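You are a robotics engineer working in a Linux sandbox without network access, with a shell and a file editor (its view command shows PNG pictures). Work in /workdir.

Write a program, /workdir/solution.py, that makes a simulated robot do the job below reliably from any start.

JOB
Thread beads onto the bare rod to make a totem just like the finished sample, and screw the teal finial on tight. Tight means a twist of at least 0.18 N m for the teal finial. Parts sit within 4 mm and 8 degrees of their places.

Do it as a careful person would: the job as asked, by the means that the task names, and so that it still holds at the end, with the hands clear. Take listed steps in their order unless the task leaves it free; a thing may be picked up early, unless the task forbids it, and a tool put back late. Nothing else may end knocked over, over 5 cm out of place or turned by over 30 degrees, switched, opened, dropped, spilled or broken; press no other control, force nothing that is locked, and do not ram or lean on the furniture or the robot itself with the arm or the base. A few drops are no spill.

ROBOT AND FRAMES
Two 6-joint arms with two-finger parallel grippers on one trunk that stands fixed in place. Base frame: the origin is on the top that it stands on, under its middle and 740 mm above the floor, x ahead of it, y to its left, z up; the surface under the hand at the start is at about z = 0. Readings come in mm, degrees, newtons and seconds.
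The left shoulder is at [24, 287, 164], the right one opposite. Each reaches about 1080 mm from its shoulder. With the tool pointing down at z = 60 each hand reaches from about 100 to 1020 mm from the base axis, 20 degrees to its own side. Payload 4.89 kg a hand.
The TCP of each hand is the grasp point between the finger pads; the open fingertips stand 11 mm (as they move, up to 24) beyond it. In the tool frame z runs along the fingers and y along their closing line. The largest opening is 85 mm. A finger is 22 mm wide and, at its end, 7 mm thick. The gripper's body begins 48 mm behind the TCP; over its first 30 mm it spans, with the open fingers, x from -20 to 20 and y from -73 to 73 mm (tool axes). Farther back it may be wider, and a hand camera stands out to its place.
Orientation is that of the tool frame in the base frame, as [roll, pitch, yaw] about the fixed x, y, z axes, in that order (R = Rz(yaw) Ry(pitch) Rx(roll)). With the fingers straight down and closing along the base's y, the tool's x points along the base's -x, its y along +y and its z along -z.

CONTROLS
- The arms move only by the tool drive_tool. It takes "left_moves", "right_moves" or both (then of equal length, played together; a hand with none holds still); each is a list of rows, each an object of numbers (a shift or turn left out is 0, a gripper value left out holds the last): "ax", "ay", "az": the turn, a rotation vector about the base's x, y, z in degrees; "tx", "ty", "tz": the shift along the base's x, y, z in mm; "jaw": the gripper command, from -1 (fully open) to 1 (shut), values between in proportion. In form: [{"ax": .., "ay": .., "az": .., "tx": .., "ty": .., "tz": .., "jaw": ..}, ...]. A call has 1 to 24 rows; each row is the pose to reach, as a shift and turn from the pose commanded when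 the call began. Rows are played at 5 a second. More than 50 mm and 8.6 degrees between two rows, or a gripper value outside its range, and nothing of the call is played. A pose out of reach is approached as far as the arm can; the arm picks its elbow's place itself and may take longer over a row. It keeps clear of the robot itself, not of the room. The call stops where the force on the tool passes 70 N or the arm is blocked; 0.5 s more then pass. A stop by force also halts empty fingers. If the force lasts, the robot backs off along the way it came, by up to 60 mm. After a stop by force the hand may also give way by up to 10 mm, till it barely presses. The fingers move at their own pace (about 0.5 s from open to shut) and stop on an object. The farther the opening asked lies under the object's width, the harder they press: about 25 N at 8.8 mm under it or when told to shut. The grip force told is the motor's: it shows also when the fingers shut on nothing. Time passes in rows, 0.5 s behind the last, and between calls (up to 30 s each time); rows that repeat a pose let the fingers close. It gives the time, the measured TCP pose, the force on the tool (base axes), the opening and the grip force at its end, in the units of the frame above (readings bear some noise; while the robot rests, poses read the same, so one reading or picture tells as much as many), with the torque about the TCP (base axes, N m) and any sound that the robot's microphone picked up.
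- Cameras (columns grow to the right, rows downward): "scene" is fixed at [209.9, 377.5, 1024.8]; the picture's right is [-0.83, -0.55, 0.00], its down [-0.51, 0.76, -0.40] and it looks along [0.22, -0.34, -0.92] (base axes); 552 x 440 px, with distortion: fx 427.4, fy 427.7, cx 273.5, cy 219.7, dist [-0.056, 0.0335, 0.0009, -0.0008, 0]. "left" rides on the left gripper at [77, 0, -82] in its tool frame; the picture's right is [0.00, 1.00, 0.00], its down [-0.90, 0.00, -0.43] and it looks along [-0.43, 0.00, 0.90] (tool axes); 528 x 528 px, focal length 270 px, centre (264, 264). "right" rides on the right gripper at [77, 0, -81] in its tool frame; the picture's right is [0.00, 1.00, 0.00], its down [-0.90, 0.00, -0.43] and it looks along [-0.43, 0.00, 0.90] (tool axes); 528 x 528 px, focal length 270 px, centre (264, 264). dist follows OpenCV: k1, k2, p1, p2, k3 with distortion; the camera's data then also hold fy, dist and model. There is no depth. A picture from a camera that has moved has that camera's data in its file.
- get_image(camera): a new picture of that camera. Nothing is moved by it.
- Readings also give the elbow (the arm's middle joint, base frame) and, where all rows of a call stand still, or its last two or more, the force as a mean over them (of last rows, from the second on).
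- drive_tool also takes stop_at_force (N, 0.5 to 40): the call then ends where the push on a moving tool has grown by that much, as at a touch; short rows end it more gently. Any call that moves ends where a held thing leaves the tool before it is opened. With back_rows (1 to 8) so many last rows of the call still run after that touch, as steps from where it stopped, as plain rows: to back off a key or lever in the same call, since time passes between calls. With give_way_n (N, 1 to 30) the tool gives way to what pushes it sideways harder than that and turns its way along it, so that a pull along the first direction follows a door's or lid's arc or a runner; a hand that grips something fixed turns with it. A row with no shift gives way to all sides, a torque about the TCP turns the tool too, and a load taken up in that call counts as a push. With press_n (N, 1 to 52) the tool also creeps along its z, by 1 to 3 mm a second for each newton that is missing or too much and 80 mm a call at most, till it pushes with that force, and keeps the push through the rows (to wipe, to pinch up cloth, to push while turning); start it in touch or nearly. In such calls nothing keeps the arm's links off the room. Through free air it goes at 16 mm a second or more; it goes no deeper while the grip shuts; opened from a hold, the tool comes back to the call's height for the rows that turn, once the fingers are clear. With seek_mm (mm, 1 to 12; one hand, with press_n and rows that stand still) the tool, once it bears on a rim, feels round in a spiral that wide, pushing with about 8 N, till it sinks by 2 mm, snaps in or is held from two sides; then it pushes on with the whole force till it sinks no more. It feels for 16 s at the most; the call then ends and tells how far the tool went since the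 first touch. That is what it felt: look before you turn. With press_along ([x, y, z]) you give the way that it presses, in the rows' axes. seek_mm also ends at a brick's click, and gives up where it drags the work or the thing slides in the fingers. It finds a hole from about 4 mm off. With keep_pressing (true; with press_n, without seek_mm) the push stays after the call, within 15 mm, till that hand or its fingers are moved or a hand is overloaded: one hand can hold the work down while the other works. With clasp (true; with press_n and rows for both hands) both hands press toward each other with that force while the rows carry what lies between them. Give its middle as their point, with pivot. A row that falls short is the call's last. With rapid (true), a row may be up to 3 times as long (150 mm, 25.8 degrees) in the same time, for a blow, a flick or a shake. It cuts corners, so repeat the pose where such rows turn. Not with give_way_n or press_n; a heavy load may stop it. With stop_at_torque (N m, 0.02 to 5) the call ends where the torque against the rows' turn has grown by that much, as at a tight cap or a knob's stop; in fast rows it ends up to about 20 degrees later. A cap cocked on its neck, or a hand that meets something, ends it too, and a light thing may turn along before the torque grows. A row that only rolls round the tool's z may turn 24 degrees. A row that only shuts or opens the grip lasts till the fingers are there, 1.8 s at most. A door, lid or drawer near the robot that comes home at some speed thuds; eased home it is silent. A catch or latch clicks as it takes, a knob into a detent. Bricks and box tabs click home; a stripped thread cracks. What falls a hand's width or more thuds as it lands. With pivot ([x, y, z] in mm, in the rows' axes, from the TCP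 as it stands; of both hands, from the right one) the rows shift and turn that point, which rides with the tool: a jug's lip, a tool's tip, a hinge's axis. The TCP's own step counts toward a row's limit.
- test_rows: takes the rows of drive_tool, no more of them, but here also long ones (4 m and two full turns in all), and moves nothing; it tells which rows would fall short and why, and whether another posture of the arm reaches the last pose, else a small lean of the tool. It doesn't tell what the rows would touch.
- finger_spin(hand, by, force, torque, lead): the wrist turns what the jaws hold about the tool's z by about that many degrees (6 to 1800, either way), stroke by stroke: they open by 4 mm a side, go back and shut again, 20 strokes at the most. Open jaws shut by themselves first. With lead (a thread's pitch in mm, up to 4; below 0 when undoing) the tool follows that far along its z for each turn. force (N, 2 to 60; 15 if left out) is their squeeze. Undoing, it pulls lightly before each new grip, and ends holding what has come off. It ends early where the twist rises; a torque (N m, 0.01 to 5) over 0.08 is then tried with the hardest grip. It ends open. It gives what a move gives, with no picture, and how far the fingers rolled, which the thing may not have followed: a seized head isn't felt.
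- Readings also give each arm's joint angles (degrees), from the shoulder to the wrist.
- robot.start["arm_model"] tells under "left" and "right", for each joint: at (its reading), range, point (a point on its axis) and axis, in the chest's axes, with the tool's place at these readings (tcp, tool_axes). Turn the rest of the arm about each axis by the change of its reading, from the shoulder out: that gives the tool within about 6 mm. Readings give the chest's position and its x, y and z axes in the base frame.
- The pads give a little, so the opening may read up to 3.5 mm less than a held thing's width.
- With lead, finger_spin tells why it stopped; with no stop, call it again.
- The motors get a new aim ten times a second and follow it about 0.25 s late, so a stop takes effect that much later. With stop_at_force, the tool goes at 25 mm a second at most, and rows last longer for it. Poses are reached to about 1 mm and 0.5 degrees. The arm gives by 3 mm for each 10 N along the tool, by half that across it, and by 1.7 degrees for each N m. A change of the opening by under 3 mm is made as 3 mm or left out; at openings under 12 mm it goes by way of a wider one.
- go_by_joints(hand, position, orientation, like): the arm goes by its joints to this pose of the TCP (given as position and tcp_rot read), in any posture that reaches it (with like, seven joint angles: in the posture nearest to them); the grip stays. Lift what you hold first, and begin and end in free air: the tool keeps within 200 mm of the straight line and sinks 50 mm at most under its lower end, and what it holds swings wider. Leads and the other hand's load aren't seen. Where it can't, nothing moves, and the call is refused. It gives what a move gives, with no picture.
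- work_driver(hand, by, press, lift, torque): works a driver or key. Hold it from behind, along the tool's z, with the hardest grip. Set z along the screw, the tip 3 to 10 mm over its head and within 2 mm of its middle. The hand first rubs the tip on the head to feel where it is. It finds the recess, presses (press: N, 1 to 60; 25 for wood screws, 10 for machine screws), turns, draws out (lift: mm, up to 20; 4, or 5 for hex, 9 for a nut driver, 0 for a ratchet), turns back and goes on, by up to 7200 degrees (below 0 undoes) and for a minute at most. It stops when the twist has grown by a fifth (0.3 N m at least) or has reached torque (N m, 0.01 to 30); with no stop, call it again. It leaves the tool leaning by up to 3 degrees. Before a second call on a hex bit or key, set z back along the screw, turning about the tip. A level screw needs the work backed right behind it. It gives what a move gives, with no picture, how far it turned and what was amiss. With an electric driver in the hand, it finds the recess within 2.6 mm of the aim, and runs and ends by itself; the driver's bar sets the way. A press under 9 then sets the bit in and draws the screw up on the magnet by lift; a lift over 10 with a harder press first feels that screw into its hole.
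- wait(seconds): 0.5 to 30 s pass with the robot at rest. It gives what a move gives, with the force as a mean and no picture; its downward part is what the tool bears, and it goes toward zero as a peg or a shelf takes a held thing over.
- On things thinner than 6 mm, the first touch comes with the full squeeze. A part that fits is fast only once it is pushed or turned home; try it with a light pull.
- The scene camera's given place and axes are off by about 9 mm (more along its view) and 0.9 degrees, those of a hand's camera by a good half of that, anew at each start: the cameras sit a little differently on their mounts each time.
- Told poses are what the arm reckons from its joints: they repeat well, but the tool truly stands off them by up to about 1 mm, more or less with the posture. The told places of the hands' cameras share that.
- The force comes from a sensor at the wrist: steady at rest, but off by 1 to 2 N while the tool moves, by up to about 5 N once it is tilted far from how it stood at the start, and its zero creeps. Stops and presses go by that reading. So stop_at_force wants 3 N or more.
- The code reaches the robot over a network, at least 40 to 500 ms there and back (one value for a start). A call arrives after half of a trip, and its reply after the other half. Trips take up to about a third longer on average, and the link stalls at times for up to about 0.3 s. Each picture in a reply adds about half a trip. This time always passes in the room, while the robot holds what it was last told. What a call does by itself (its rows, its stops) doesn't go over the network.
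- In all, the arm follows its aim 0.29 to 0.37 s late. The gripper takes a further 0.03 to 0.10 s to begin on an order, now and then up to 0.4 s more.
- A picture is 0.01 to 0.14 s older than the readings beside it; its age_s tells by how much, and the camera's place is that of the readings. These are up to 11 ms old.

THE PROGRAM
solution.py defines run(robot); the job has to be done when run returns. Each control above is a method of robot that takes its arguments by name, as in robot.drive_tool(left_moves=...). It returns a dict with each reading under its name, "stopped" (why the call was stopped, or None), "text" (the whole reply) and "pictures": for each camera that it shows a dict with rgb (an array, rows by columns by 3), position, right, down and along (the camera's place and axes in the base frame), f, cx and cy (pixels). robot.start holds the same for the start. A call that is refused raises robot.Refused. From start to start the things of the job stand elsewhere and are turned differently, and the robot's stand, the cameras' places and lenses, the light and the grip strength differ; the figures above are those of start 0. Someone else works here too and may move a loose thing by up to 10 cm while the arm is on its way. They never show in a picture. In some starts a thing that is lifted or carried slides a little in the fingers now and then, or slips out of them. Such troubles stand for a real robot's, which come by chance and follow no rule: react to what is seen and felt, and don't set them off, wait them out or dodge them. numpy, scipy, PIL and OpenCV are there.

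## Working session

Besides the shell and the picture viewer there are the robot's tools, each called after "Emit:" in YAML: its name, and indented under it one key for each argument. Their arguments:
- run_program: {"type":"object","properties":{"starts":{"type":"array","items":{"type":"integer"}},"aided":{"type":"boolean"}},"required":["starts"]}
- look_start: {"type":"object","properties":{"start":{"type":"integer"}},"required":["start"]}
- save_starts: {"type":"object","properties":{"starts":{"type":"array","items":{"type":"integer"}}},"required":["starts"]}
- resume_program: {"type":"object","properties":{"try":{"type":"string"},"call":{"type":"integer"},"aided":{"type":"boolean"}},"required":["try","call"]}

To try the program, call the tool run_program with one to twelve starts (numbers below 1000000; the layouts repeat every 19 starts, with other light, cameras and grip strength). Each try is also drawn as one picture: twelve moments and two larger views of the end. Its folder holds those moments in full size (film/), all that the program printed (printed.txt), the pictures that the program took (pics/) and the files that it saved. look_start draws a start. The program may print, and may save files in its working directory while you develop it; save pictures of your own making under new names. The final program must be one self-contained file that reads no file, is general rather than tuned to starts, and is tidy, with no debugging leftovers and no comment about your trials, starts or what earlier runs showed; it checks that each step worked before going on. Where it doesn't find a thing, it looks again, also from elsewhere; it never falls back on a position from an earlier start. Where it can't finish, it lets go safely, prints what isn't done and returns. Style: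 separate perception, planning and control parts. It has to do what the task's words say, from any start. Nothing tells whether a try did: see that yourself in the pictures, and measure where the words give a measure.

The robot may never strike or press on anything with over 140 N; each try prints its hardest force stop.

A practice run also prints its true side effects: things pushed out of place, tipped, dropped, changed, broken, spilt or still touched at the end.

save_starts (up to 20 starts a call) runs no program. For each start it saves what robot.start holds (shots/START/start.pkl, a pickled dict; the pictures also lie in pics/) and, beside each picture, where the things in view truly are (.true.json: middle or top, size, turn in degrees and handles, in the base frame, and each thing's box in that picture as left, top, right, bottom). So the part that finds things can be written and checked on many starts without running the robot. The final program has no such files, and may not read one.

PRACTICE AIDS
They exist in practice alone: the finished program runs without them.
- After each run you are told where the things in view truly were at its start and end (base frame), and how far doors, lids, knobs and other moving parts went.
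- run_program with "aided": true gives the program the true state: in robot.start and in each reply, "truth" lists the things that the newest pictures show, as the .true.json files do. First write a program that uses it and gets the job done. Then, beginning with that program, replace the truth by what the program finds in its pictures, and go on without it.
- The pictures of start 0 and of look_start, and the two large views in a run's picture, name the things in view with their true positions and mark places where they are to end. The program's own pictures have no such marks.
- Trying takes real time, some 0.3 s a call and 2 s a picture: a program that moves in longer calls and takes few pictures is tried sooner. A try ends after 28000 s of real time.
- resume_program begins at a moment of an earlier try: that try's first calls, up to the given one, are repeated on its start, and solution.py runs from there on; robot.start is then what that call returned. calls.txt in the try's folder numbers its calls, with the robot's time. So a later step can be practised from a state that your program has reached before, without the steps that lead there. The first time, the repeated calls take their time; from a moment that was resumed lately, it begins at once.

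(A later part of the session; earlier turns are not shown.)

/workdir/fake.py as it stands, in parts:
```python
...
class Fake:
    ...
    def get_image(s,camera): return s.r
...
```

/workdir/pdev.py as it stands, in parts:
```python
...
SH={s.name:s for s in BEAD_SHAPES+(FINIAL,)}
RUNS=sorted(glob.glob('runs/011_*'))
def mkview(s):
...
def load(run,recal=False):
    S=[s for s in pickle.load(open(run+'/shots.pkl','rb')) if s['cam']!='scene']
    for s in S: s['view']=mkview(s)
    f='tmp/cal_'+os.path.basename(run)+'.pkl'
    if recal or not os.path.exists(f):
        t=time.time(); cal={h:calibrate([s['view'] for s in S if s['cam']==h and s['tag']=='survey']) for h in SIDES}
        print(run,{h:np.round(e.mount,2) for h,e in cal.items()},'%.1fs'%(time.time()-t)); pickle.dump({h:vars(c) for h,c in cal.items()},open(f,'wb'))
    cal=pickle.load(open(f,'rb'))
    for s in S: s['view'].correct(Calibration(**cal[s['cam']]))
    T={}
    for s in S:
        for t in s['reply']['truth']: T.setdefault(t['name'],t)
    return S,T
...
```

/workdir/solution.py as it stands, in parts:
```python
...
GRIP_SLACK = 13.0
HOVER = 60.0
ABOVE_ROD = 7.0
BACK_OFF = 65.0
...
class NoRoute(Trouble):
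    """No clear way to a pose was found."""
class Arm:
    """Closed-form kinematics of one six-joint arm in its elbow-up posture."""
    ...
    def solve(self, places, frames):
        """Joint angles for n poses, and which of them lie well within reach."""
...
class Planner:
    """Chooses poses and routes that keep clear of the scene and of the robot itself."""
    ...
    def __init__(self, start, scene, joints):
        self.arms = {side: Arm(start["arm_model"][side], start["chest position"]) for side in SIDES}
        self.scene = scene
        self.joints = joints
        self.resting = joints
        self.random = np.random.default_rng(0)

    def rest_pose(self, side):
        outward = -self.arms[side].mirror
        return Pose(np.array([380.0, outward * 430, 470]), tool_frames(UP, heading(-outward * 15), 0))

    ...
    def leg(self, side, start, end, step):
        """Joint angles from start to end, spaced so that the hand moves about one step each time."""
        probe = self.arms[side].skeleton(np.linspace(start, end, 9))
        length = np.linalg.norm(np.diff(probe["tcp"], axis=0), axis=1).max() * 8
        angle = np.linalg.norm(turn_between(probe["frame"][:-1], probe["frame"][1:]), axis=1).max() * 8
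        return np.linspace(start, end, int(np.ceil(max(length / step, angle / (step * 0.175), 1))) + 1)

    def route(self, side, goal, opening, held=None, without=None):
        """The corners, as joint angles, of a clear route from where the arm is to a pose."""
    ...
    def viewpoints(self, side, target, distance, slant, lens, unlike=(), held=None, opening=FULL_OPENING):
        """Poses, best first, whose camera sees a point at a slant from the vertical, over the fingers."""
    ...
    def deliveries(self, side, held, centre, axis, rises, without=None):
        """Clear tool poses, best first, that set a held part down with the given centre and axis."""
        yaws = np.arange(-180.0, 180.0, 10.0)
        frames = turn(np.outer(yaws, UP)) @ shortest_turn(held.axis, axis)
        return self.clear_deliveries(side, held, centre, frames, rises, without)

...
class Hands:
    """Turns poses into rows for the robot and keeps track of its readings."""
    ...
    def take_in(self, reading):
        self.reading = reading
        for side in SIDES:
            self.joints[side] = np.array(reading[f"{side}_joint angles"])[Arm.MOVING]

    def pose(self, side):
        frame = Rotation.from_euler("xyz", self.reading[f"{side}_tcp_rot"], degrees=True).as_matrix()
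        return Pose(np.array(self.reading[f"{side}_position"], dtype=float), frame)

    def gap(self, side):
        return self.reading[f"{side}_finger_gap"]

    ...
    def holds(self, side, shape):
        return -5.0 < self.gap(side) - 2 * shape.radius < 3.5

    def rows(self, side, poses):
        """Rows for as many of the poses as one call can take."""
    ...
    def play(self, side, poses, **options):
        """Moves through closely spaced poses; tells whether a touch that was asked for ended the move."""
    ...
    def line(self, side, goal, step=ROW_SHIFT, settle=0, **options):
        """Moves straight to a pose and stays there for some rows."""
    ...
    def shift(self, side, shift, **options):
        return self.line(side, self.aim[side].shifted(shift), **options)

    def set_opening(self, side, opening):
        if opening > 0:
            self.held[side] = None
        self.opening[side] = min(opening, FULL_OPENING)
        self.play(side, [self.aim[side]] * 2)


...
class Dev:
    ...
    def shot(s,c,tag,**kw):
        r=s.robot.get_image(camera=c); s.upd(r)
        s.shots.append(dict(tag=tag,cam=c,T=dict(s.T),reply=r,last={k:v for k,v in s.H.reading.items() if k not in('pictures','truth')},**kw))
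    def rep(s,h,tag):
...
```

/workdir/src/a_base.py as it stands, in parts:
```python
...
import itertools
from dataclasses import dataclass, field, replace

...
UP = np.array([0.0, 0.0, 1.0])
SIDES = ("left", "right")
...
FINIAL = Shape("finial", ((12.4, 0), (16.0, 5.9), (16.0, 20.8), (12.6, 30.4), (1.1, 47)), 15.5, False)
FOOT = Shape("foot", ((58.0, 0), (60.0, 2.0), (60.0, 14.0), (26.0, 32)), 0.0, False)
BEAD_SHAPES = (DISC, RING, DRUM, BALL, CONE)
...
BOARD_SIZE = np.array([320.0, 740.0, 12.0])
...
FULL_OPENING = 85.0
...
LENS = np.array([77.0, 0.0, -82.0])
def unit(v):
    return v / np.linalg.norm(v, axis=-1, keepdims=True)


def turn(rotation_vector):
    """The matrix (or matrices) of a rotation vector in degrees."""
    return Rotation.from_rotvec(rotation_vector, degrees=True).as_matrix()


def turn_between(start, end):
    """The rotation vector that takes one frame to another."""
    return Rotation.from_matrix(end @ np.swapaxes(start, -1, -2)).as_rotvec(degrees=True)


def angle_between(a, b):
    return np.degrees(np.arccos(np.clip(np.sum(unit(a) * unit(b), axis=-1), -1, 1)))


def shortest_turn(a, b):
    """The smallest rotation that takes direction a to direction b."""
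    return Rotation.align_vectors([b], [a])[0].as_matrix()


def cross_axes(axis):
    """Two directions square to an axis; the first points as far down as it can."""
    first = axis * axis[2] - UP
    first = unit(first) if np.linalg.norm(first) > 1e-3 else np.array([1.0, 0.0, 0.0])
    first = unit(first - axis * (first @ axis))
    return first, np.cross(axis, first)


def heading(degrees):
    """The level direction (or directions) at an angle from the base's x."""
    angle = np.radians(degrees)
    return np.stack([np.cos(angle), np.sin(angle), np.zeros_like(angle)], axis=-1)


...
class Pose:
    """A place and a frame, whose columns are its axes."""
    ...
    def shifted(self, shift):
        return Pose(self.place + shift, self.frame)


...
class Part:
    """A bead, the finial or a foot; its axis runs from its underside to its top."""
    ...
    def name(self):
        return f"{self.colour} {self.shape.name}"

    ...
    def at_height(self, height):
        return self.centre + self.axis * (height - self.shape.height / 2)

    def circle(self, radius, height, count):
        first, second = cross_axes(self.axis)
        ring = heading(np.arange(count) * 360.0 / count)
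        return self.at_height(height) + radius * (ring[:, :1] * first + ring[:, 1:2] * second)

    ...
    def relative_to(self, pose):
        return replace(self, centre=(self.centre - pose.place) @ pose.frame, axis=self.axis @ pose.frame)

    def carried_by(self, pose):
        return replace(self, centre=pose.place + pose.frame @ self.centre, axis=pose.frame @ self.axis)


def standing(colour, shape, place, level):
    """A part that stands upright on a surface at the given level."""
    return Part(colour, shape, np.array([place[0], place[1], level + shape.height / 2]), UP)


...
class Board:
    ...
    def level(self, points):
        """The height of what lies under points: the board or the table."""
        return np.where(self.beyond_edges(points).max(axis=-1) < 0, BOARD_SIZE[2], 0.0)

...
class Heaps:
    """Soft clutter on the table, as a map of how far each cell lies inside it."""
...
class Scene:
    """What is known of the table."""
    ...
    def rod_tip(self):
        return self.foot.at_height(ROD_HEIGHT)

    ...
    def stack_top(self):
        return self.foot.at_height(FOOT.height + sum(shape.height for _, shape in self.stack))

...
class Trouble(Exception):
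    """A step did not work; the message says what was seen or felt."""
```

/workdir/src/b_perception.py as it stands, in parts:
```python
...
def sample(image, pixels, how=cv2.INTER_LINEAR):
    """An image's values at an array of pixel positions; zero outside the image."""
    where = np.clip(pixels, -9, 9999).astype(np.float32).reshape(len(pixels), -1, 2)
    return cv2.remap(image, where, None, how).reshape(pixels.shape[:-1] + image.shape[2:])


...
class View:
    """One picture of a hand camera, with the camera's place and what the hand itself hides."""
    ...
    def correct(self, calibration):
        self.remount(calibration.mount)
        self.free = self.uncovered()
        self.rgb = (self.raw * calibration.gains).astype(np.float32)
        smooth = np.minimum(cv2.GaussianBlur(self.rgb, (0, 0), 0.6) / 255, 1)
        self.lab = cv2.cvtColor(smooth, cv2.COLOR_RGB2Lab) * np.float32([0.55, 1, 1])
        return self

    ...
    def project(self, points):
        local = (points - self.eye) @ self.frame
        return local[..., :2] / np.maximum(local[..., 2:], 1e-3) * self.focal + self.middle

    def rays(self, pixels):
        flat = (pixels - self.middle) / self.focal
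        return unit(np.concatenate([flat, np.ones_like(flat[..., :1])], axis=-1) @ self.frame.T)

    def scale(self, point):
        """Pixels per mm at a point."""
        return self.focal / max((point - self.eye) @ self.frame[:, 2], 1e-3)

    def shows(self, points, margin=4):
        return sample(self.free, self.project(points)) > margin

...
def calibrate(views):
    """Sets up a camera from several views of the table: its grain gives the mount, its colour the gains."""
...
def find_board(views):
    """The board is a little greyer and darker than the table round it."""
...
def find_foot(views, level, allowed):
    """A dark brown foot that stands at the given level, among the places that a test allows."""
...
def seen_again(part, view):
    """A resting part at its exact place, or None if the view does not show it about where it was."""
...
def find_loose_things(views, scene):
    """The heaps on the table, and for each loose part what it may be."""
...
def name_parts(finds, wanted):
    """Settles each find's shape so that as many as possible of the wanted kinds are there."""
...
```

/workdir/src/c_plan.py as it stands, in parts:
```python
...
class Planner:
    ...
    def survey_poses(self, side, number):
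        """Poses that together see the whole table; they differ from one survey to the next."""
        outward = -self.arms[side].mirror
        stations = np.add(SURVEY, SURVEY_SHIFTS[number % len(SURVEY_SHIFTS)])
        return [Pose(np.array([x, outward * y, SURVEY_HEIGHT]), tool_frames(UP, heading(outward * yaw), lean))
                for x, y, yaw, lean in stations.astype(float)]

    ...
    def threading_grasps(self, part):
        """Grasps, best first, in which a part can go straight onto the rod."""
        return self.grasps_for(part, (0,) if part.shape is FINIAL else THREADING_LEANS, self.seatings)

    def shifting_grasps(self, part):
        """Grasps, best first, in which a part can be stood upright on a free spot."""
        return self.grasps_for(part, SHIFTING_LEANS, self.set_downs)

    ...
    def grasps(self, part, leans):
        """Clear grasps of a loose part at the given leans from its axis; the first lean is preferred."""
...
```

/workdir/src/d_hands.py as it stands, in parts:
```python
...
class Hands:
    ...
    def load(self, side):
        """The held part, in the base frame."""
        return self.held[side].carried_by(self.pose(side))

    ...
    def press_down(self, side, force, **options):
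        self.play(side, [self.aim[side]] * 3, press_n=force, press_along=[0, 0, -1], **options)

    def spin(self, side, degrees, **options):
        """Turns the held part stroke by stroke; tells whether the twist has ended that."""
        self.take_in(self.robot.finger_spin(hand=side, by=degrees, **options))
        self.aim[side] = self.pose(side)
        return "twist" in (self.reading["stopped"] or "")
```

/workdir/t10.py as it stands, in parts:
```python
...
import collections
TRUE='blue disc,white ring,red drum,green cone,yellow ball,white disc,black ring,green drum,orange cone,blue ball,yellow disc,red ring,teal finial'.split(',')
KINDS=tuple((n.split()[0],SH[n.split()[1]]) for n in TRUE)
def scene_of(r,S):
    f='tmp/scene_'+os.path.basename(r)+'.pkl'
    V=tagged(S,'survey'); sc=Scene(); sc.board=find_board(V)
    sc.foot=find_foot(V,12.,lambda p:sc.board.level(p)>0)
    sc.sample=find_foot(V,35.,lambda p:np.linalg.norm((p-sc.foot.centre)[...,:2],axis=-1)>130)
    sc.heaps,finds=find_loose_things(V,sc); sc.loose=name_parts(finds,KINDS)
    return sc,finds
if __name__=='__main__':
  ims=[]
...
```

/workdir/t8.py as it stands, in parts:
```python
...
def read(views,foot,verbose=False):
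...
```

```bash
cd /workdir && cat > src/e_job.py <<'E'
class Job:
    """The steps of the job; each checks its result and raises Trouble if that is not right."""
    TRIES = 6
    PITCH = 1.25
    TIGHT = 0.18
    TWIST_GOAL = 0.26

    def __init__(self, robot):
        self.robot = robot
        self.hands = Hands(robot)
        self.scene = Scene()
        self.planner = Planner(robot.start, self.scene, self.hands.joints)
        self.calibrations = {}
        self.finds = []
        self.pattern = ()
        self.surveys = 0
        self.working = None
        self.finial_tight = False

    def do(self):
        self.get_ready()
        self.persist(self.read_sample)
        for count, kind in enumerate(self.pattern[:-1]):
            self.persist(self.thread_bead, kind, count)
        self.persist(self.screw_on_finial)
        self.check_totem()
        self.park()

    def persist(self, step, *arguments):
        """Repeats a step that fails, each time with empty hands and after a new look at the table."""
        for attempt in range(self.TRIES):
            try:
                if attempt or not self.surveys:
                    self.clear_hands()
                    self.survey()
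                return step(*arguments)
            except Trouble as trouble:
                print(f"Trouble: {trouble}.")
        raise Trouble("a step failed again and again")

    def undone(self):
        if not self.pattern:
            return "the sample was not read, and no bead is threaded"
        beads = [f"{colour} {shape.name}" for colour, shape in self.pattern[len(self.scene.stack):-1]]
        missing = [f"not threaded: {', '.join(beads)}"] * bool(beads) + ["the finial is not tight"] * (not self.finial_tight)
        return "; ".join(missing) or "the totem was not confirmed to match the sample"

    # ---- moving about

    def get_ready(self):
        for side in SIDES:
            self.hands.shift(side, (SURVEY_HEIGHT + 20 - self.hands.aim[side].place[2]) * UP)
        for side in SIDES:
            self.working = side
            self.park()
            self.planner.resting = dict(self.hands.joints)

    def go(self, side, goal, opening=None):
        """Takes a hand to a pose by a clear route, with the other one parked."""
        held, arm = self.hands.held[side], self.planner.arms[side]
        opening = self.hands.opening[side] if opening is None else opening
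        corners = self.planner.route(side, goal, opening if held is None else 2 * held.shape.radius, held)
        if self.working != side:
            self.park()
        self.working, self.hands.opening[side] = side, opening
        poses = []
        for start, end in zip(corners, corners[1:]):
            poses += [arm.pose(joints) for joints in (*self.planner.leg(side, start, end, 42.0)[1:], end)]
        self.hands.play(side, poses[:-2] + [goal] * 3)

    def go_to_first(self, choices, what):
        """Goes to the first (side, pose, opening, ...) that has a route, and gives that choice."""
        for choice in itertools.islice(choices, 8):
            try:
                self.go(*choice[:3])
                return choice
            except NoRoute:
                continue
        raise NoRoute(f"no clear way to {what}")

    def park(self):
        if self.working is not None:
            self.go(self.working, self.planner.rest_pose(self.working))
            self.working = None

    def clear_hands(self):
        for side in SIDES:
            if self.hands.held[side] is not None:
                self.put_down(side)

    # ---- looking

    def snap(self, side):
        view = View(self.robot.get_image(camera=side)["pictures"][side], self.hands.pose(side), self.hands.gap(side))
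        return view.correct(self.calibrations[side]) if side in self.calibrations else view

    def look_at(self, target, distance, slant, earlier=()):
        """A view of a point, from another direction than any earlier views of it."""
        unlike = [target - view.eye for view in earlier]
        choices = [(side, pose, FULL_OPENING) for side, pose in self.planner.viewpoints(target, distance, slant, unlike)]
        return self.snap(self.go_to_first(choices, "a place to look from")[0])

    def survey(self):
        """Looks over the whole table with both hands and finds everything on it."""
        self.surveys += 1
        views, scene = [], self.scene
        for side in sorted(SIDES, key=lambda side: side != self.working):
            own = []
            for pose in self.planner.survey_poses(side, self.surveys - 1):
                with suppress(NoRoute):
                    self.go(side, pose, FULL_OPENING)
                    own.append(self.snap(side))
            if side not in self.calibrations:
                self.calibrations[side] = calibrate(own)
            views += [view.correct(self.calibrations[side]) for view in own]
        scene.board = find_board(views)
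        scene.foot = find_foot(views, BOARD_SIZE[2], lambda points: scene.board.level(points) > 0)
        scene.sample = find_foot(views, BLOCK_HEIGHT, lambda points: np.linalg.norm(points - scene.foot.centre, axis=-1) > 130)
        scene.heaps, self.finds = find_loose_things(views, scene)
        scene.loose = name_parts(self.finds, self.pattern[len(scene.stack):])

    def readings_of(self, foot, earlier):
        """The likely readings of a totem from three heights; the views are added to the earlier ones."""
        views = [self.look_at(foot.at_height(height), 235.0, 84.0, earlier[i::3]) for i, height in enumerate((75, 160, 250))]
        earlier += views
        readings = read_totem(views, foot)
        return [kinds for score, kinds in readings if score > readings[0][0] - 4]

    def read_sample(self):
        """Takes as the pattern a reading of the sample for which all parts lie on the table."""
        views = []
        for _ in range(2):
            for kinds in self.readings_of(self.scene.sample, views):
                parts = name_parts(self.finds, kinds)
                if kinds and kinds[-1][1] is FINIAL and not Counter(kinds) - Counter(part.kind for part in parts):
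                    self.pattern, self.scene.loose = kinds, parts
                    print("The sample, from the bottom up:", ", ".join(f"{c} {shape.name}" for c, shape in kinds))
                    return
        raise Trouble("the parts that were found do not make up the sample")

    def is_on_stack(self, kind, side=None):
        """Whether a part sits on top of the stack: as the given hand sees it, else from up to two other places."""
        expected, views = standing(*kind, self.scene.foot.centre, self.scene.stack_top[2]), []
        for attempt in range(3 if side else 2):
            views.append(self.snap(side) if side and not attempt else self.look_at(expected.centre, 170.0, 55.0, views))
            seen = seen_again(expected, views[-1])
            if seen is not None and np.linalg.norm(seen.centre - expected.centre) < 4.5:
                return True
        return False

    def check_totem(self):
        views = []
        if not any(self.pattern in self.readings_of(self.scene.foot, views) for _ in range(3)):
            raise Trouble("the totem does not look like the sample")

    # ---- picking up and putting down

    def lying_about(self, kind):
        return next((part for part in self.scene.loose if part.kind == kind), None)

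    def fetch(self, kind):
        """Gets a part into a hand, held so that it can go onto the rod, and tells which hand."""
        for _ in range(4):
            part = self.lying_about(kind)
            if part is None:
                raise Trouble(f"the {kind[0]} {kind[1].name} is not to be seen")
            with suppress(NoRoute):
                return self.pick(part, self.planner.threading_grasps(part))
            self.make_way(part)
        raise Trouble(f"the {part.name} cannot be gripped for the rod")

    def make_way(self, part):
        """Stands a part on a free spot or, if it is hemmed in, a neighbour that the totem needs too."""
        movable = [other for other in self.scene.loose
                   if other.kind in self.pattern and np.linalg.norm(other.centre - part.centre) < 110]
        for other in sorted(movable, key=lambda other: np.linalg.norm(other.centre - part.centre)):
            try:
                side = self.pick(other, self.planner.shifting_grasps(other))
            except NoRoute:
                continue
            return self.put_down(side)
        raise Trouble(f"there is no room to grip the {part.name}")

    def pick(self, part, grasps):
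        """Picks a part up by the first of the grasps that can be reached, and tells with which hand."""
        hands = self.hands
        choices = ((grasp.side, grasp.pose.shifted(HOVER * UP), grasp.opening, grasp) for grasp in grasps)
        side, hover, _, grasp = self.go_to_first(choices, f"the {part.name}")
        seen = seen_again(part, self.snap(side))
        if seen is None or np.linalg.norm(seen.centre - part.centre) > 4.5:
            raise Trouble(f"the {part.name} is not where it was seen")
        swing = shortest_turn(part.axis, seen.axis)
        pose = Pose(seen.centre + swing @ (grasp.pose.place - part.centre), swing @ grasp.pose.frame)
        hands.line(side, pose.shifted(32 * UP))
        touched = hands.line(side, pose, step=4, settle=1, stop_at_force=6)
        blocked = touched and hands.aim[side].place[2] > pose.place[2] + 3
        if not blocked:
            hands.set_opening(side, 0)
        if blocked or not hands.holds(side, part.shape):
            gap = hands.gap(side)
            hands.set_opening(side, grasp.opening)
            hands.line(side, hover, step=15)
            raise Trouble(f"the fingers met something on the way to the {part.name}" if blocked
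                          else f"the fingers shut to {gap:.0f} mm at the {part.name}")
        hands.held[side] = seen.relative_to(hands.pose(side))
        hands.held[side].centre[1] = 0.0
        self.scene.loose.remove(part)
        hands.line(side, pose.shifted(12 * UP), step=6)
        hands.line(side, hover, step=25)
        return side

    def has_slid(self, side):
        """Looks at a held part, and takes its new place in the fingers if that has clearly changed."""
        held = self.hands.held[side]
        seen, agreement = fit_held(held, self.snap(side))
        seen.centre[1] = 0.0
        slid = np.linalg.norm(seen.centre - held.centre) > 2.5 or angle_between(seen.axis, held.axis) > 3.5
        if slid and agreement > 0.72:
            self.hands.held[side] = seen
            return True
        return False

    def carry(self, side, deliveries, rise, what):
        """Brings a held part to some height over the best of its delivery poses."""
        for _ in range(4):
            choices = ((side, pose.shifted(rise * UP), 0.0) for pose in deliveries(side, self.hands.held[side]))
            self.go_to_first(choices, what)
            if not self.has_slid(side):
                break

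    def lower(self, side, level):
        """Lowers a held part until it bears on something; gives how far over a level that is, or None."""
        hands = self.hands
        for above, step, force in ((6.0, 10.0, 8.0), (-7.0, 1.0, 4.0)):
            way = hands.load(side).at_height(0)[2] - level - above
            if way > 0 and hands.shift(side, -way * UP, step=step, settle=1, stop_at_force=force):
                return hands.load(side).at_height(0)[2] - level
        return None

    def release(self, side, shape):
        self.hands.set_opening(side, 2 * shape.radius + GRIP_SLACK)
        self.hands.shift(side, -BACK_OFF * self.hands.aim[side].frame[:, 2], step=16, settle=2)

    def put_down(self, side):
        """Stands the held part upright on a free spot."""
        kind = self.hands.held[side].kind
        self.carry(side, self.planner.set_downs, HOVER, "a free spot")
        height = self.lower(side, BOARD_SIZE[2])
        if height is None or height > 9:
            self.hands.shift(side, HOVER * UP, step=15)
            raise Trouble("the board was not felt at its height")
        part = standing(*kind, self.hands.load(side).at_height(0), BOARD_SIZE[2])
        self.release(side, part.shape)
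        seen = seen_again(part, self.snap(side))
        self.scene.loose.append(seen or part)
        if seen is None:
            raise Trouble(f"the {part.name} does not stand where it was put")

    # ---- at the rod

    def carry_to_rod(self, side):
        self.carry(side, self.planner.seatings, self.scene.rod_tip[2] + ABOVE_ROD - self.scene.stack_top[2], "the rod")

    @contextmanager
    def working_on_rod(self, side):
        """If a step on the rod fails, takes the hand off it: up with the part, or backward without."""
        over, shape = self.hands.aim[side], self.hands.held[side].shape
        try:
            yield
        except Trouble:
            with suppress(Slipped):
                if self.hands.held[side] is not None:
                    rise = over.place[2] + 10 - self.hands.aim[side].place[2]
                    self.hands.shift(side, rise * UP, step=8, stop_at_force=25)
            if self.hands.held[side] is None:
                self.release(side, shape)
            raise

    def find_hole(self, side):
        """Lowers a held part over the rod's tip, feeling for the hole if the tip is in the way."""
        hands = self.hands

        def sunk():
            return self.scene.rod_tip[2] - hands.load(side).at_height(0)[2]

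        if hands.shift(side, (sunk() - 5.5) * UP, step=1.2, settle=2, stop_at_force=4):
            hands.press_down(side, 8, seek_mm=5)
        if sunk() < 3.5:
            raise Trouble(f"the hole of the {hands.held[side].name} did not find the rod")

    def thread_bead(self, kind, count):
        """Threads the bead that belongs on top of so many others."""
        if self.lying_about(kind) is not None or not self.is_on_stack(kind):
            side = self.fetch(kind)
            self.carry_to_rod(side)
            with self.working_on_rod(side):
                self.find_hole(side)
                self.seat_bead(side)
            self.release(side, kind[1])
            if not self.is_on_stack(kind, side):
                raise Trouble(f"the {kind[0]} {kind[1].name} is not seen on the stack")
        self.scene.stack.append(kind)

    def seat_bead(self, side):
        """Slides a bead down the rod until the stack bears it."""
        for _ in range(4):
            height = self.lower(side, self.scene.stack_top[2])
            if height is not None and height < 3.5:
                return
            if not self.has_slid(side):
                if height is None:
                    raise Trouble("the stack was not felt at its height")
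                self.hands.press_down(side, 10, give_way_n=2)
        raise Trouble("a bead sticks on the rod")

    def screw_on_finial(self):
        hands = self.hands
        side = self.fetch(self.pattern[-1])
        self.carry_to_rod(side)
        held = hands.held[side]
        if np.hypot(*held.at_height(0)[:2]) > 3 or angle_between(held.axis, -UP) > 4:
            raise Trouble("the finial sits askew in the fingers")
        with self.working_on_rod(side):
            self.find_hole(side)
            if self.lower(side, self.scene.rod_tip[2] - 8) is None:
                raise Trouble("the finial did not meet the thread")
            self.spin_down(side)
        twist = self.tighten(side)
        self.scene.stack.append(self.pattern[-1])
        self.release(side, FINIAL)
        self.finial_tight = twist > self.TIGHT
        print(f"The finial took a twist of {twist:.2f} N m.")

    def spin_down(self, side):
        """Runs the finial down its thread until it bears on the top bead."""
        hands = self.hands
        stiff = any(hands.spin(side, 720, force=20, torque=0.25, lead=self.PITCH) for _ in range(7))
        hands.set_opening(side, 0)
        self.has_slid(side)
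        if not stiff or hands.load(side).at_height(0)[2] > self.scene.stack_top[2] + 4.5:
            hands.spin(side, -1800, force=30, lead=-self.PITCH)
            hands.set_opening(side, 0)
            raise Trouble("the finial did not run down its thread")

    def tighten(self, side):
        """Turns the finial on in small steps; gives the greatest twist that it held."""
        hands, best = self.hands, 0.0
        for _ in range(3):
            hands.set_opening(side, 2 * FINIAL.radius + GRIP_SLACK)
            pose = hands.aim[side]
            unwound = self.planner.arms[side].pose(hands.joints[side] * [1, 1, 1, 1, 1, 0])
            hands.line(side, Pose(pose.place, turn(turn_between(pose.frame, unwound.frame) * UP) @ pose.frame), settle=2)
            zero = np.mean([hands.twist(side), hands.twist(side)])
            hands.set_opening(side, 0)
            for _ in range(11):
                pose = hands.aim[side]
                hands.line(side, Pose(pose.place, turn(-14 * UP) @ pose.frame), settle=1)
                best = max(best, abs(hands.twist(side) - zero))
                if best > self.TWIST_GOAL:
                    return best
        return best


def run(robot):
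    job = Job(robot)
    try:
        job.do()
    except (Trouble, robot.Refused) as trouble:
        print(f"Stopped: {trouble}.")
        for step in (job.clear_hands, job.park):
            with suppress(Trouble, robot.Refused):
                step()
        print(f"Not done: {job.undone()}.")
    else:
        print("The totem matches the sample." if job.finial_tight else f"Not done: {job.undone()}.")
E
python - <<'E'
s=open('/workdir/src/a_base.py').read()
s=s.replace("from dataclasses import","from collections import Counter\nfrom contextlib import contextmanager, suppress\nfrom dataclasses import")
open('/workdir/src/a_base.py','w').write(s)
s=open('/workdir/src/e_job.py').read()
s=s.replace("""        for count, kind in enumerate(self.pattern[:-1]):
            self.persist(self.thread_bead, kind, count)""","""        for kind in self.pattern[:-1]:
            self.persist(self.thread_bead, kind)""").replace('''    def thread_bead(self, kind, count):
        """Threads the bead that belongs on top of so many others."""''','''    def thread_bead(self, kind):
        """Threads a bead, unless it is gone from the table and is seen on the stack already."""''')
open('/workdir/src/e_job.py','w').write(s)
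E
cat > build.py <<'E'
import sys
parts=[open(f'src/{n}.py').read().strip('\n') for n in ('a_base','b_perception','c_plan','d_hands','e_job')]
text='\n\n\n'.join(parts)+'\n'
open('final.py','w').write(text)
open('solution.py','w').write(text+(''.join('\n\n'+open(f).read() for f in sys.argv[1:])))
E
cat > log_tail.py <<'E'
import pickle,time,functools
class Spy:
    """dev wrapper: logs truth (aided) and stores pictures"""
    def __init__(s,robot):
        s.robot=robot; s.start=robot.start; s.Refused=robot.Refused; s.T={t['name']:t for t in robot.start.get('truth',[])}; s.shots=[]; s.n=0; s.last=None
    def __getattr__(s,name):
        f=getattr(s.robot,name)
        def call(**kw):
            r=f(**kw); s.n+=1
            for t in r.get('truth',[]) or []: s.T[t['name']]=t
            if name=='get_image': s.shots.append(dict(cam=kw['camera'],reply=r,last=s.last,n=s.n,tag=TAG[-1][0],name=TAG[-1][1],T=dict(s.T)))
            else:
                s.last={k:v for k,v in r.items() if k not in('pictures','truth')}
                h=[l for l in r['text'].split('\n') if l.startswith('heard')]
                st=r['stopped']
                if h or (st and 'stop_at_force' not in kw) or 'press_n' in kw or name=='finger_spin':
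                    side='left' if 'left_moves' in kw or kw.get('hand')=='left' else 'right'
                    print('      [%d %s]'%(s.n,name),{k:v for k,v in kw.items() if 'moves' not in k and k!='press_along'},str(st)[:170],h,r[side+'_position'])
            return r
        return call
TAG=[('','')]
def true_of(job,name):
    t=job.robot.T.get(name+' bead') or job.robot.T.get(name)
    return t
def wrap(name,after=None,label=None):
    f=getattr(Job,name)
    @functools.wraps(f)
    def g(self,*a):
        TAG.append((name,label(self,*a) if label else TAG[-1][1]))
        try: r=f(self,*a)
        finally: TAG.pop()
        if after: after(self,r,*a)
        return r
    setattr(Job,name,g)
def r1(x): return np.round(x,1).tolist()
def stamp(j): return '[%d t=%.0f]'%(j.robot.n,j.hands.reading['time_s'])
def a_survey(j,r):
    sc=j.scene; T=j.robot.T; print(stamp(j),'survey',len(sc.loose),'foot',r1(sc.foot.centre[:2]),T.get('totem foot',{}).get('centre'),[(p.name,r1(p.centre),round(p.tilt)) for p in sc.loose if p.tilt>0 or not true_of(j,p.name) and T or T and np.linalg.norm(p.centre-true_of(j,p.name)['centre'])>3])
def a_pick(j,side,part,grasps):
    h=j.hands.held[side]; print(stamp(j),'picked',part.name,side,'lean %.0f'%np.degrees(np.arctan2(-h.axis[0],-h.axis[2])),'held',r1(h.centre),'gap',j.hands.gap(side),'grip',j.hands.reading[side+'_grasp_force'])
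_fit_held=fit_held; LASTFIT=[]
def fit_held(held,view):
    r=_fit_held(held,view); LASTFIT[:]=[held,r[0],r[1],view]; return r
def a_slid(j,r,side):
    held,seen,ag,view=LASTFIT; t=true_of(j,held.name); w=[p.carried_by(view.tool) for p in (held,seen)]
    print('    in hand: diff',r1(seen.centre-held.centre),'%.0f deg'%angle_between(seen.axis,held.axis),'agree %.2f'%ag,'SLID' if r else '',*(('| prior err',r1(w[0].centre-t['centre']),'fit err',r1(w[1].centre-t['centre']),'tilt',t['tilt']) if t else ()))
def a_lower(j,r,side,level): print('    lower ->',r if r is None else round(r,1),'F',j.hands.reading[side+'_ft_force'])
def a_on(j,r,kind,side=None):
    t=true_of(j,kind[0]+' '+kind[1].name); print(stamp(j),'on stack',kind[0],kind[1].name,r,*((t['centre'],t['tilt']) if t else ()))
wrap('survey',a_survey); wrap('pick',a_pick,lambda j,p,g:p.name); wrap('has_slid',a_slid,lambda j,s:j.hands.held[s].name); wrap('lower',a_lower); wrap('is_on_stack',a_on,lambda j,k,s=None:k[0]+' '+k[1].name)
wrap('put_down',lambda j,r,s:print(stamp(j),'put down',r1(j.scene.loose[-1].centre),true_of(j,j.scene.loose[-1].name)),lambda j,s:j.hands.held[s].name); wrap('read_sample'); wrap('check_totem')
_look=Job.look_at
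def look_at(j,*a):
    v=_look(j,*a); print('    look from',r1(v.eye),'at',r1(a[0])); return v
Job.look_at=look_at
_read=read_totem
def read_totem(views,foot):
    r=_read(views,foot); print('    read',[(round(s),len(k)) for s,k in r]); return r
_twist=Hands.twist
def twist(h,side):
    r=_twist(h,side); print('%.2f'%r,end=' '); return r
Hands.twist=twist
_run=run
def run(robot):
    spy=Spy(robot)
    try: _run(spy)
    finally:
        print('calls',spy.n,'time',spy.last and spy.last['time_s']); pickle.dump(spy.shots,open('shots.pkl','wb'))
E
python build.py log_tail.py && python -m pyflakes final.py; wc -l final.py
cat > t_dry.py <<'E'
# offline: plan the whole job from perceived scenes
import numpy as np; np.set_printoptions(suppress=True,linewidth=200)
import pickle,sys,time,glob,os
exec(open('final.py').read())
SH={s.name:s for s in BEAD_SHAPES+(FINIAL,)}
TRUE='blue disc,white ring,red drum,green cone,yellow ball,white disc,black ring,green drum,orange cone,blue ball,yellow disc,red ring,teal finial'.split(',')
KINDS=tuple((n.split()[0],SH[n.split()[1]]) for n in TRUE)
def load_views(run):
    S=[s for s in pickle.load(open(run+'/shots.pkl','rb')) if s['cam']!='scene' and s['tag']=='survey'][:14]; V=[]
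    for s in S:
        h=s['cam']; L=s['last']
        V.append(View(s['reply']['pictures'][h],Pose(np.array(L[h+'_position'],float),Rotation.from_euler('xyz',L[h+'_tcp_rot'],degrees=True).as_matrix()),L[h+'_finger_gap']))
    cal={h:calibrate([v for v,s in zip(V,S) if s['cam']==h]) for h in SIDES}
    return [v.correct(cal[s['cam']]) for v,s in zip(V,S)]
def scene_of(run):
    f='tmp/scene_'+os.path.basename(run)+'.pkl'
    if not os.path.exists(f):
        V=load_views(run); sc=Scene(); sc.board=find_board(V)
        sc.foot=find_foot(V,12.,lambda p:sc.board.level(p)>0)
        sc.sample=find_foot(V,35.,lambda p:np.linalg.norm((p-sc.foot.centre)[...,:2],axis=-1)>130)
        sc.heaps,finds=find_loose_things(V,sc); sc.loose=name_parts(finds,KINDS)
        pickle.dump((vars(sc.board),sc.foot.centre,sc.sample.centre,vars(sc.heaps),[(p.colour,p.shape.name,p.centre,p.axis) for p in sc.loose]),open(f,'wb'))
    b,fo,sa,he,lo=pickle.load(open(f,'rb'))
    return Scene(Board(**b),Part('brown',FOOT,fo,UP),Part('brown',FOOT,sa,UP),Heaps(**he),[Part(c,SH[s],p,a) for c,s,p,a in lo])
class Fake:
    class Refused(Exception): pass
    def __init__(s,n):
        s.start=pickle.load(open(f'shots/{n%19}/start.pkl','rb')); s.r=dict(s.start); s.rows=0
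        s.A={h:Arm(s.start['arm_model'][h],np.array(s.start['chest position'])) for h in SIDES}
    def wait(s,seconds): return s.r
    def drive_tool(s,left_moves=None,right_moves=None,**kw):
        h='left' if left_moves else 'right'; rows=left_moves or right_moves; r=rows[-1]; s.r=dict(s.r); s.rows+=len(rows)
        p=np.array(s.r[h+'_position'])+[r['tx'],r['ty'],r['tz']]; R=turn([r['ax'],r['ay'],r['az']])@Rotation.from_euler('xyz',s.r[h+'_tcp_rot'],degrees=True).as_matrix()
        q=s.A[h].solve(p[None],R[None])[0][0]
        s.r[h+'_position']=p; s.r[h+'_tcp_rot']=Rotation.from_matrix(R).as_euler('xyz',degrees=True); s.r[h+'_joint angles']=np.insert(q,2,0); s.r[h+'_finger_gap']=50; s.r['stopped']=None
        return s.r
Hands.holds=lambda *a:True
class V0: eye=np.zeros(3)
def snap(j,side):
    v=V0(); p=j.hands.pose(side); v.eye=p.place+p.frame@LENS; return v
Job.snap=snap; Job.has_slid=lambda *a:False; seen_again=lambda p,v:replace(p)
def lower(j,side,level):
    j.hands.shift(side,(level-j.hands.load(side).at_height(0)[2])*UP); return 0.
Job.lower=lower; Job.spin_down=lambda *a:None; Job.tighten=lambda *a:.3
_pick=Job.pick
def pick(j,part,g):
    side=_pick(j,part,g); h=j.hands.held[side]; print('%s%s:%s%.0f'%(part.name.replace(' ','_'),'(%.0f)'%part.tilt if part.tilt else '',side[0],np.degrees(np.arctan2(-h.axis[0],-h.axis[2]))),end=' '); return side
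Job.pick=pick
def dry(n,sc):
    j=Job(Fake(n)); j.get_ready(); vars(j.scene).update(vars(sc)); j.pattern=KINDS; t=time.time()
    print('==',n,'looks',[np.round(j.look_at(sc.sample.at_height(h),235.,84.).eye-sc.sample.at_height(h)).astype(int).tolist() for h in (75,160,250)])
    try:
        for k in KINDS[:-1]: j.thread_bead(k)
        j.screw_on_finial()
        print('   looks',[np.round(j.look_at(sc.foot.at_height(h),235.,84.).eye-sc.foot.at_height(h)).astype(int).tolist() for h in (75,160,250)]); j.park()
    except Trouble as e: print('\n   TROUBLE',e)
    print('   %.0fs rows'%(time.time()-t),j.robot.rows)
if __name__=='__main__':
    for run in sys.argv[1:] or sorted(glob.glob('runs/011_*')): dry(int(run.split('start')[1]),scene_of(run))
E
python t_dry.py
```

```text
1724 final.py
== 19 looks [[-117, 202, 25], [-117, 202, 25], [-117, 202, 25]]
blue_disc:l39 white_ring:l39 red_drum(32):l39 green_cone:r39 yellow_ball:l39 white_disc:l39 black_ring:l39 green_drum:r39 orange_cone:l39 blue_ball:l39 yellow_disc:l39 red_ring:r39 teal_finial:r0 The finial took a twist of 0.30 N m.
   looks [[150, 179, 25], [150, 179, 25], [150, 179, 25]]
   7s rows 1284
== 21 looks [[-220, -80, 25], [-220, -80, 25], [-220, -80, 25]]
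blue_disc:l39 white_ring:r39 red_drum:l39 green_cone(28):r-57 yellow_ball(90):l-132 
   TROUBLE no clear way to the rod
   3s rows 504
== 22 looks [[-150, 179, 25], [-150, 179, 25], [-150, 179, 25]]
blue_disc:l39 white_ring:l39 red_drum:l39 green_cone:r39 yellow_ball:l39 white_disc:l39 black_ring:l39 green_drum:r39 orange_cone:l39 blue_ball:r39 yellow_disc:r39 red_ring:r39 teal_finial(108):r48 teal_finial:l0 The finial took a twist of 0.30 N m.
   looks [[202, 117, 25], [202, 117, 25], [202, 117, 25]]
   8s rows 1365
== 26 looks [[-179, 150, 25], [-179, 150, 25], [-179, 150, 25]]
blue_disc:l39 white_ring:r39 red_drum(90):l-132 
   TROUBLE no clear way to the rod
   1s rows 290
== 27 looks [[-230, -41, 25], [-230, -41, 25], [-230, -41, 25]]
blue_disc:l39 white_ring:r39 
   TROUBLE there is no room to grip the red drum
   2s rows 253
== 29 looks [[-117, 202, 25], [-117, 202, 25], [-117, 202, 25]]
blue_disc:l39 white_ring:l39 red_drum:r39 green_cone:r39 yellow_ball:l39 white_disc:l39 black_ring:l39 green_drum:l44 orange_cone:l39 blue_ball(29):l44 yellow_disc:l39 red_ring:r39 
   TROUBLE there is no room to grip the teal finial
   6s rows 1040
== 30 looks [[-150, 179, 25], [-150, 179, 25], [-150, 179, 25]]
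blue_disc:l39 white_ring:l39 red_drum:r39 green_cone(22):r39 yellow_ball:l39 white_disc:r39 black_ring:r39 green_drum:r39 orange_cone:l39 blue_ball:l39 yellow_disc:l39 red_ring(27):r39 teal_finial(110):l48 teal_finial:r0 The finial took a twist of 0.30 N m.
   looks [[150, 179, 25], [150, 179, 25], [150, 179, 25]]
   10s rows 1376
== 37 looks [[-120, 143, 20], [-150, 179, 25], [-150, 179, 25]]
blue_disc:l39 white_ring:r39 red_drum(90):r-141 
   TROUBLE no clear way to the rod
   1s rows 275
python3.13: No module named pyflakes
```

```bash
cd /workdir && python - <<'E'
s=open('/workdir/src/e_job.py').read()
s=s.replace("        hands.held[side] = seen.relative_to(hands.pose(side))\n","        hands.held[side] = grasp.held.carried_by(pose).relative_to(hands.pose(side))\n")
open('/workdir/src/e_job.py','w').write(s)
E
python build.py log_tail.py; python t_dry.py runs/011_start{21,26,37}; cat > t13.py <<'E'
from t_dry import *
for n,names in ((27,('red drum','blue ball')),(29,('teal finial',))):
    sc=scene_of(f'runs/011_start{n}'); j=Job(Fake(n)); j.get_ready(); vars(j.scene).update(vars(sc)); P=j.planner
    print(n,sc.board,sc.foot.centre,sc.sample.centre)
    if n==29: j.scene.stack=list(KINDS[:-1]); j.scene.loose=[p for p in sc.loose if p.kind not in KINDS[:-1]]
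    for p in j.scene.loose:
        if p.name in names or n==29: print(p.name,np.round(p.centre),np.round(p.axis,2))
    for name in names:
        p=next(p for p in sc.loose if p.name==name)
        G=P.grasps(p,SHIFTING_LEANS); print(name,len(G),[(g.side,round(np.degrees(np.arctan2(-g.held.axis[0],-g.held.axis[2]))),np.round(g.pose.frame[:,2],1).tolist()) for g in G[:8]])
        G=P.grasps(p,tuple(range(-90,91,5))); print(name,len(G),[(g.side,round(np.degrees(np.arctan2(-g.held.axis[0],-g.held.axis[2]))),np.round(g.pose.frame[:,2],1).tolist()) for g in G[:12]])
E
python t13.py
```

```text
== 21 looks [[-220, -80, 25], [-220, -80, 25], [-220, -80, 25]]
blue_disc:l39 white_ring:r39 red_drum:l39 green_cone(28):r-57 yellow_ball(90):l48 white_disc:l39 black_ring:l39 green_drum:r39 orange_cone:l39 blue_ball:r39 yellow_disc:r39 red_ring:r39 teal_finial(107):r44 teal_finial:r0 The finial took a twist of 0.30 N m.
   looks [[150, 179, 25], [150, 179, 25], [150, 179, 25]]
   7s rows 1347
== 26 looks [[-179, 150, 25], [-179, 150, 25], [-179, 150, 25]]
blue_disc:l39 white_ring:r39 red_drum(90):l48 green_cone:r39 yellow_ball:l39 white_disc:r39 black_ring:l39 green_drum:r39 orange_cone:l39 blue_ball:l39 yellow_disc:l39 red_ring:r39 teal_finial(110):r-61 teal_finial:r0 The finial took a twist of 0.30 N m.
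   looks [[150, 179, 25], [150, 179, 25], [150, 179, 25]]
   7s rows 1401
== 37 looks [[-120, 143, 20], [-150, 179, 25], [-150, 179, 25]]
blue_disc:l39 white_ring:r39 red_drum(90):r39 green_cone(23):r-57 yellow_ball:l39 white_disc:r39 black_ring:r39 green_drum:r39 orange_cone:l39 blue_ball:r39 yellow_disc:r39 red_ring:r39 teal_finial(109):r48 teal_finial:r0 The finial took a twist of 0.30 N m.
   looks [[179, 150, 25], [179, 150, 25], [179, 150, 25]]
   7s rows 1376
27 Board(centre=array([324.,  74.]), yaw=np.float64(0.0)) [442.1293416   87.39799897  27.99998872] [604.88872587 -68.57263293  51.00000642]
blue ball [140.   3.  14.] [0. 0. 1.]
red drum [137.  38.  15.] [-1.   -0.02  0.  ]
red drum 0 []
red drum 0 []
blue ball 0 []
blue ball 0 []
29 Board(centre=array([374., -76.]), yaw=np.float64(0.0)) [ 359.19904205 -174.45265203   27.99998285] [ 654.61870228 -271.26843887   51.00001109]
green ball [275. 139.  26.] [0. 0. 1.]
blue drum [ 275. -290.   24.] [0. 0. 1.]
teal finial [ 380. -265.   27.] [-0.06  0.98 -0.2 ]
teal finial 0 []
teal finial 0 []
```

```bash
cd /workdir && cat > t14.py <<'E'
from t_dry import *
V=load_views('runs/011_start27'); c=np.array([110.,15,40]); ims=[]
pts=[]
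for a,b,r in Planner.MAST[:2]:
    f,s=cross_axes(unit(b-a)); ring=heading(np.arange(0,360,8.)); pts.append(b+r*(ring[:,:1]*f+ring[:,1:2]*s))
pts=np.concatenate(pts)
for v in V:
    if not v.shows(c[None],25)[0]: continue
    p=v.project(c); half=int(130*v.scale(c)); k=200/half
    M=np.array([[k,0,(half-p[0])*k],[0,k,(half-p[1])*k]])
    im=cv2.warpAffine((255*np.clip(v.rgb/255,0,1)**(1/1.7)).astype(np.uint8),M,(400,400),flags=cv2.INTER_CUBIC)
    for q in v.project(pts): cv2.circle(im,tuple(int(x) for x in M@[*q,1]),1,(255,0,255),-1)
    ims.append(im[::-1,::-1]); print(np.round(v.eye))
ims=ims[:8]
while len(ims)%4: ims.append(ims[0]*0)
cv2.imwrite('tmp/a.png',np.vstack([np.hstack(ims[i:i+4]) for i in range(0,len(ims),4)])[:,:,::-1])
E
python t14.py
```

```text
[457. 186. 533.]
[344.  25. 521.]
[300. 135. 532.]
[ 454. -195.  538.]
[342. -34. 525.]
[ 303. -144.  537.]
```

View /workdir/tmp/a.png

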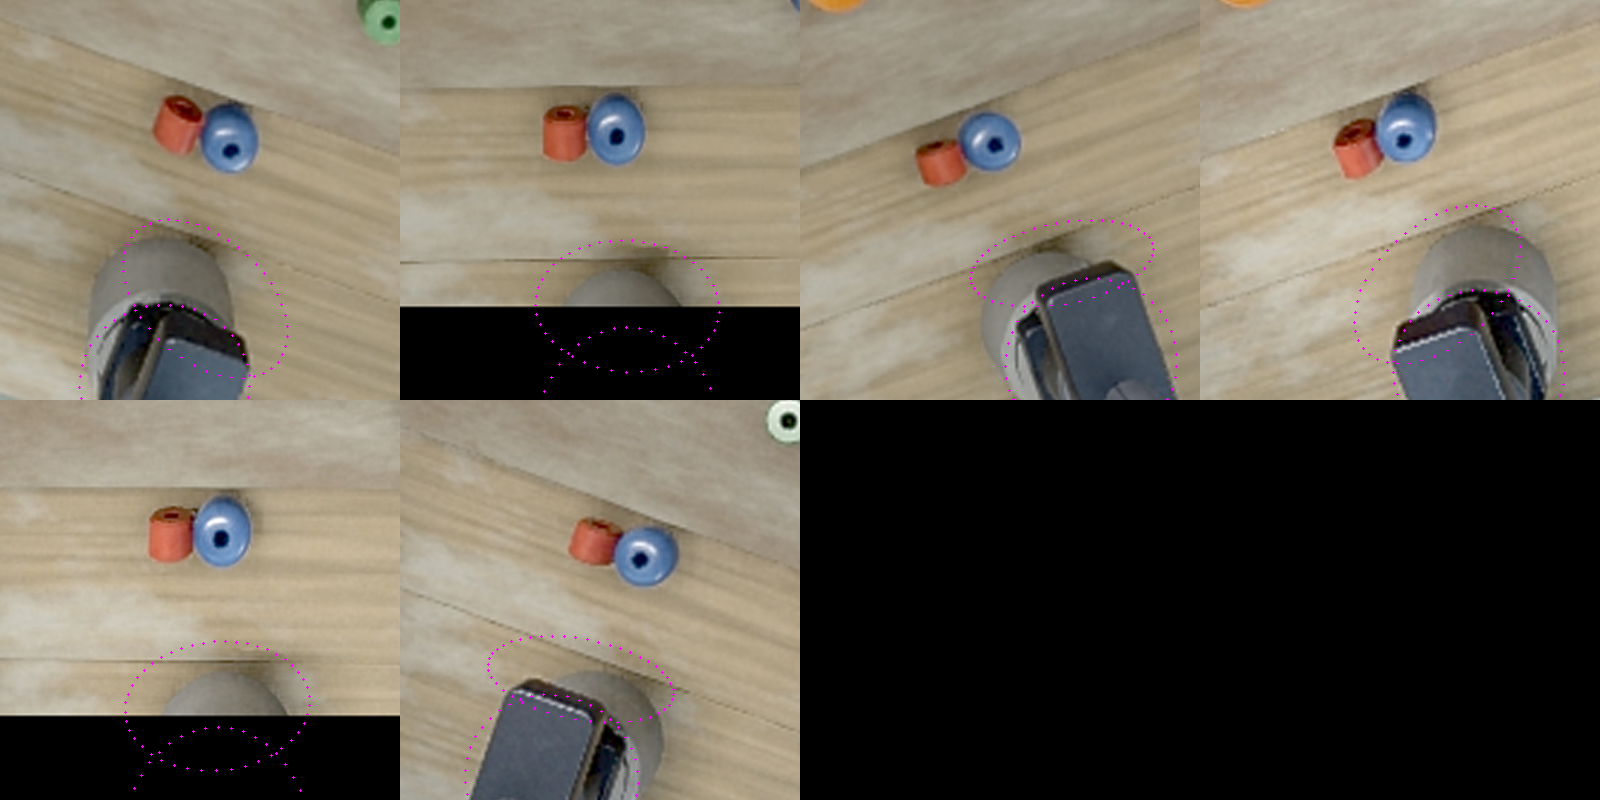

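```bash
cd /workdir && cat > t15.py <<'E'
from t_dry import *
V=load_views('runs/011_start27'); c=np.array([110.,15,40]); W=[]
for v in V:
    if not v.shows(c[None],25)[0]: continue
    p=v.project(c); half=int(130*v.scale(c)); k=200/half; W.append((v,p,half,k))
def tri(obs):
    A=np.zeros((3,3)); b=np.zeros(3)
    for i,(x,y) in obs.items():
        v,p,half,k=W[i]; px=np.array([399-x,399-y])/k-half+p; d=v.rays(px); M=np.eye(3)-np.outer(d,d); A+=M; b+=M@v.eye
    return np.round(np.linalg.solve(A,b))
print(tri({0:(172,335),2:(240,300),3:(192,355),5:(108,295)}),tri({0:(247,358),2:(332,280),3:(282,330),5:(196,320)}))
print('lower edge',tri({0:(180,312),2:(243,284),3:(196,328),5:(122,280)}),tri({0:(240,330),2:(318,262),3:(268,303),5:(205,305)}))
E
python t15.py; grep -h "x\b" /dev/null; python - <<'E'
import re
for l in open('/workdir/all.txt'):
    if l.startswith('=='): cur=l.split()[1]; continue
    m=re.match(r'\s+(.*?) \[(.*?), (.*?), (.*?)\] (\[.*?\]) (\S+) (\S+)',l)
    if m and float(m.group(2))<190: print(cur,m.group(1),m.group(2),m.group(3),m.group(4),m.group(7))
E
```

```text
[ 69.  25. 103.] [ 64. -26.  99.]
lower edge [76. 21. 96.] [ 71. -23.  89.]
0 blue ball bead 134.0 21.0 14.0 0
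0 red drum bead 160.0 -65.0 17.0 32
1 red drum bead 187.0 40.0 12.0 0
4 green cone bead 172.0 -262.0 12.0 0
5 blue ball bead 174.0 -69.0 14.0 0
7 red drum bead 186.0 227.0 15.0 90
8 blue ball bead 140.0 3.0 14.0 0
8 red drum bead 138.0 38.0 15.0 90
9 green cone bead 188.0 -141.0 12.0 0
9 red drum bead 182.0 84.0 12.0 0
10 red drum bead 188.0 -9.0 12.0 0
12 green cone bead 181.0 -110.0 24.0 0
12 red drum bead 155.0 161.0 12.0 0
13 red drum bead 185.0 137.0 12.0 0
14 blue ball bead 188.0 -48.0 14.0 0
14 red drum bead 188.0 86.0 12.0 0
15 blue ball bead 181.0 185.0 14.0 0
15 red drum bead 188.0 -23.0 12.0 0
16 blue ball bead 187.0 24.0 14.0 0
18 blue ball bead 136.0 -18.0 14.0 0
18 green cone bead 153.0 -262.0 20.0 23
18 red drum bead 145.0 -93.0 15.0 90
```

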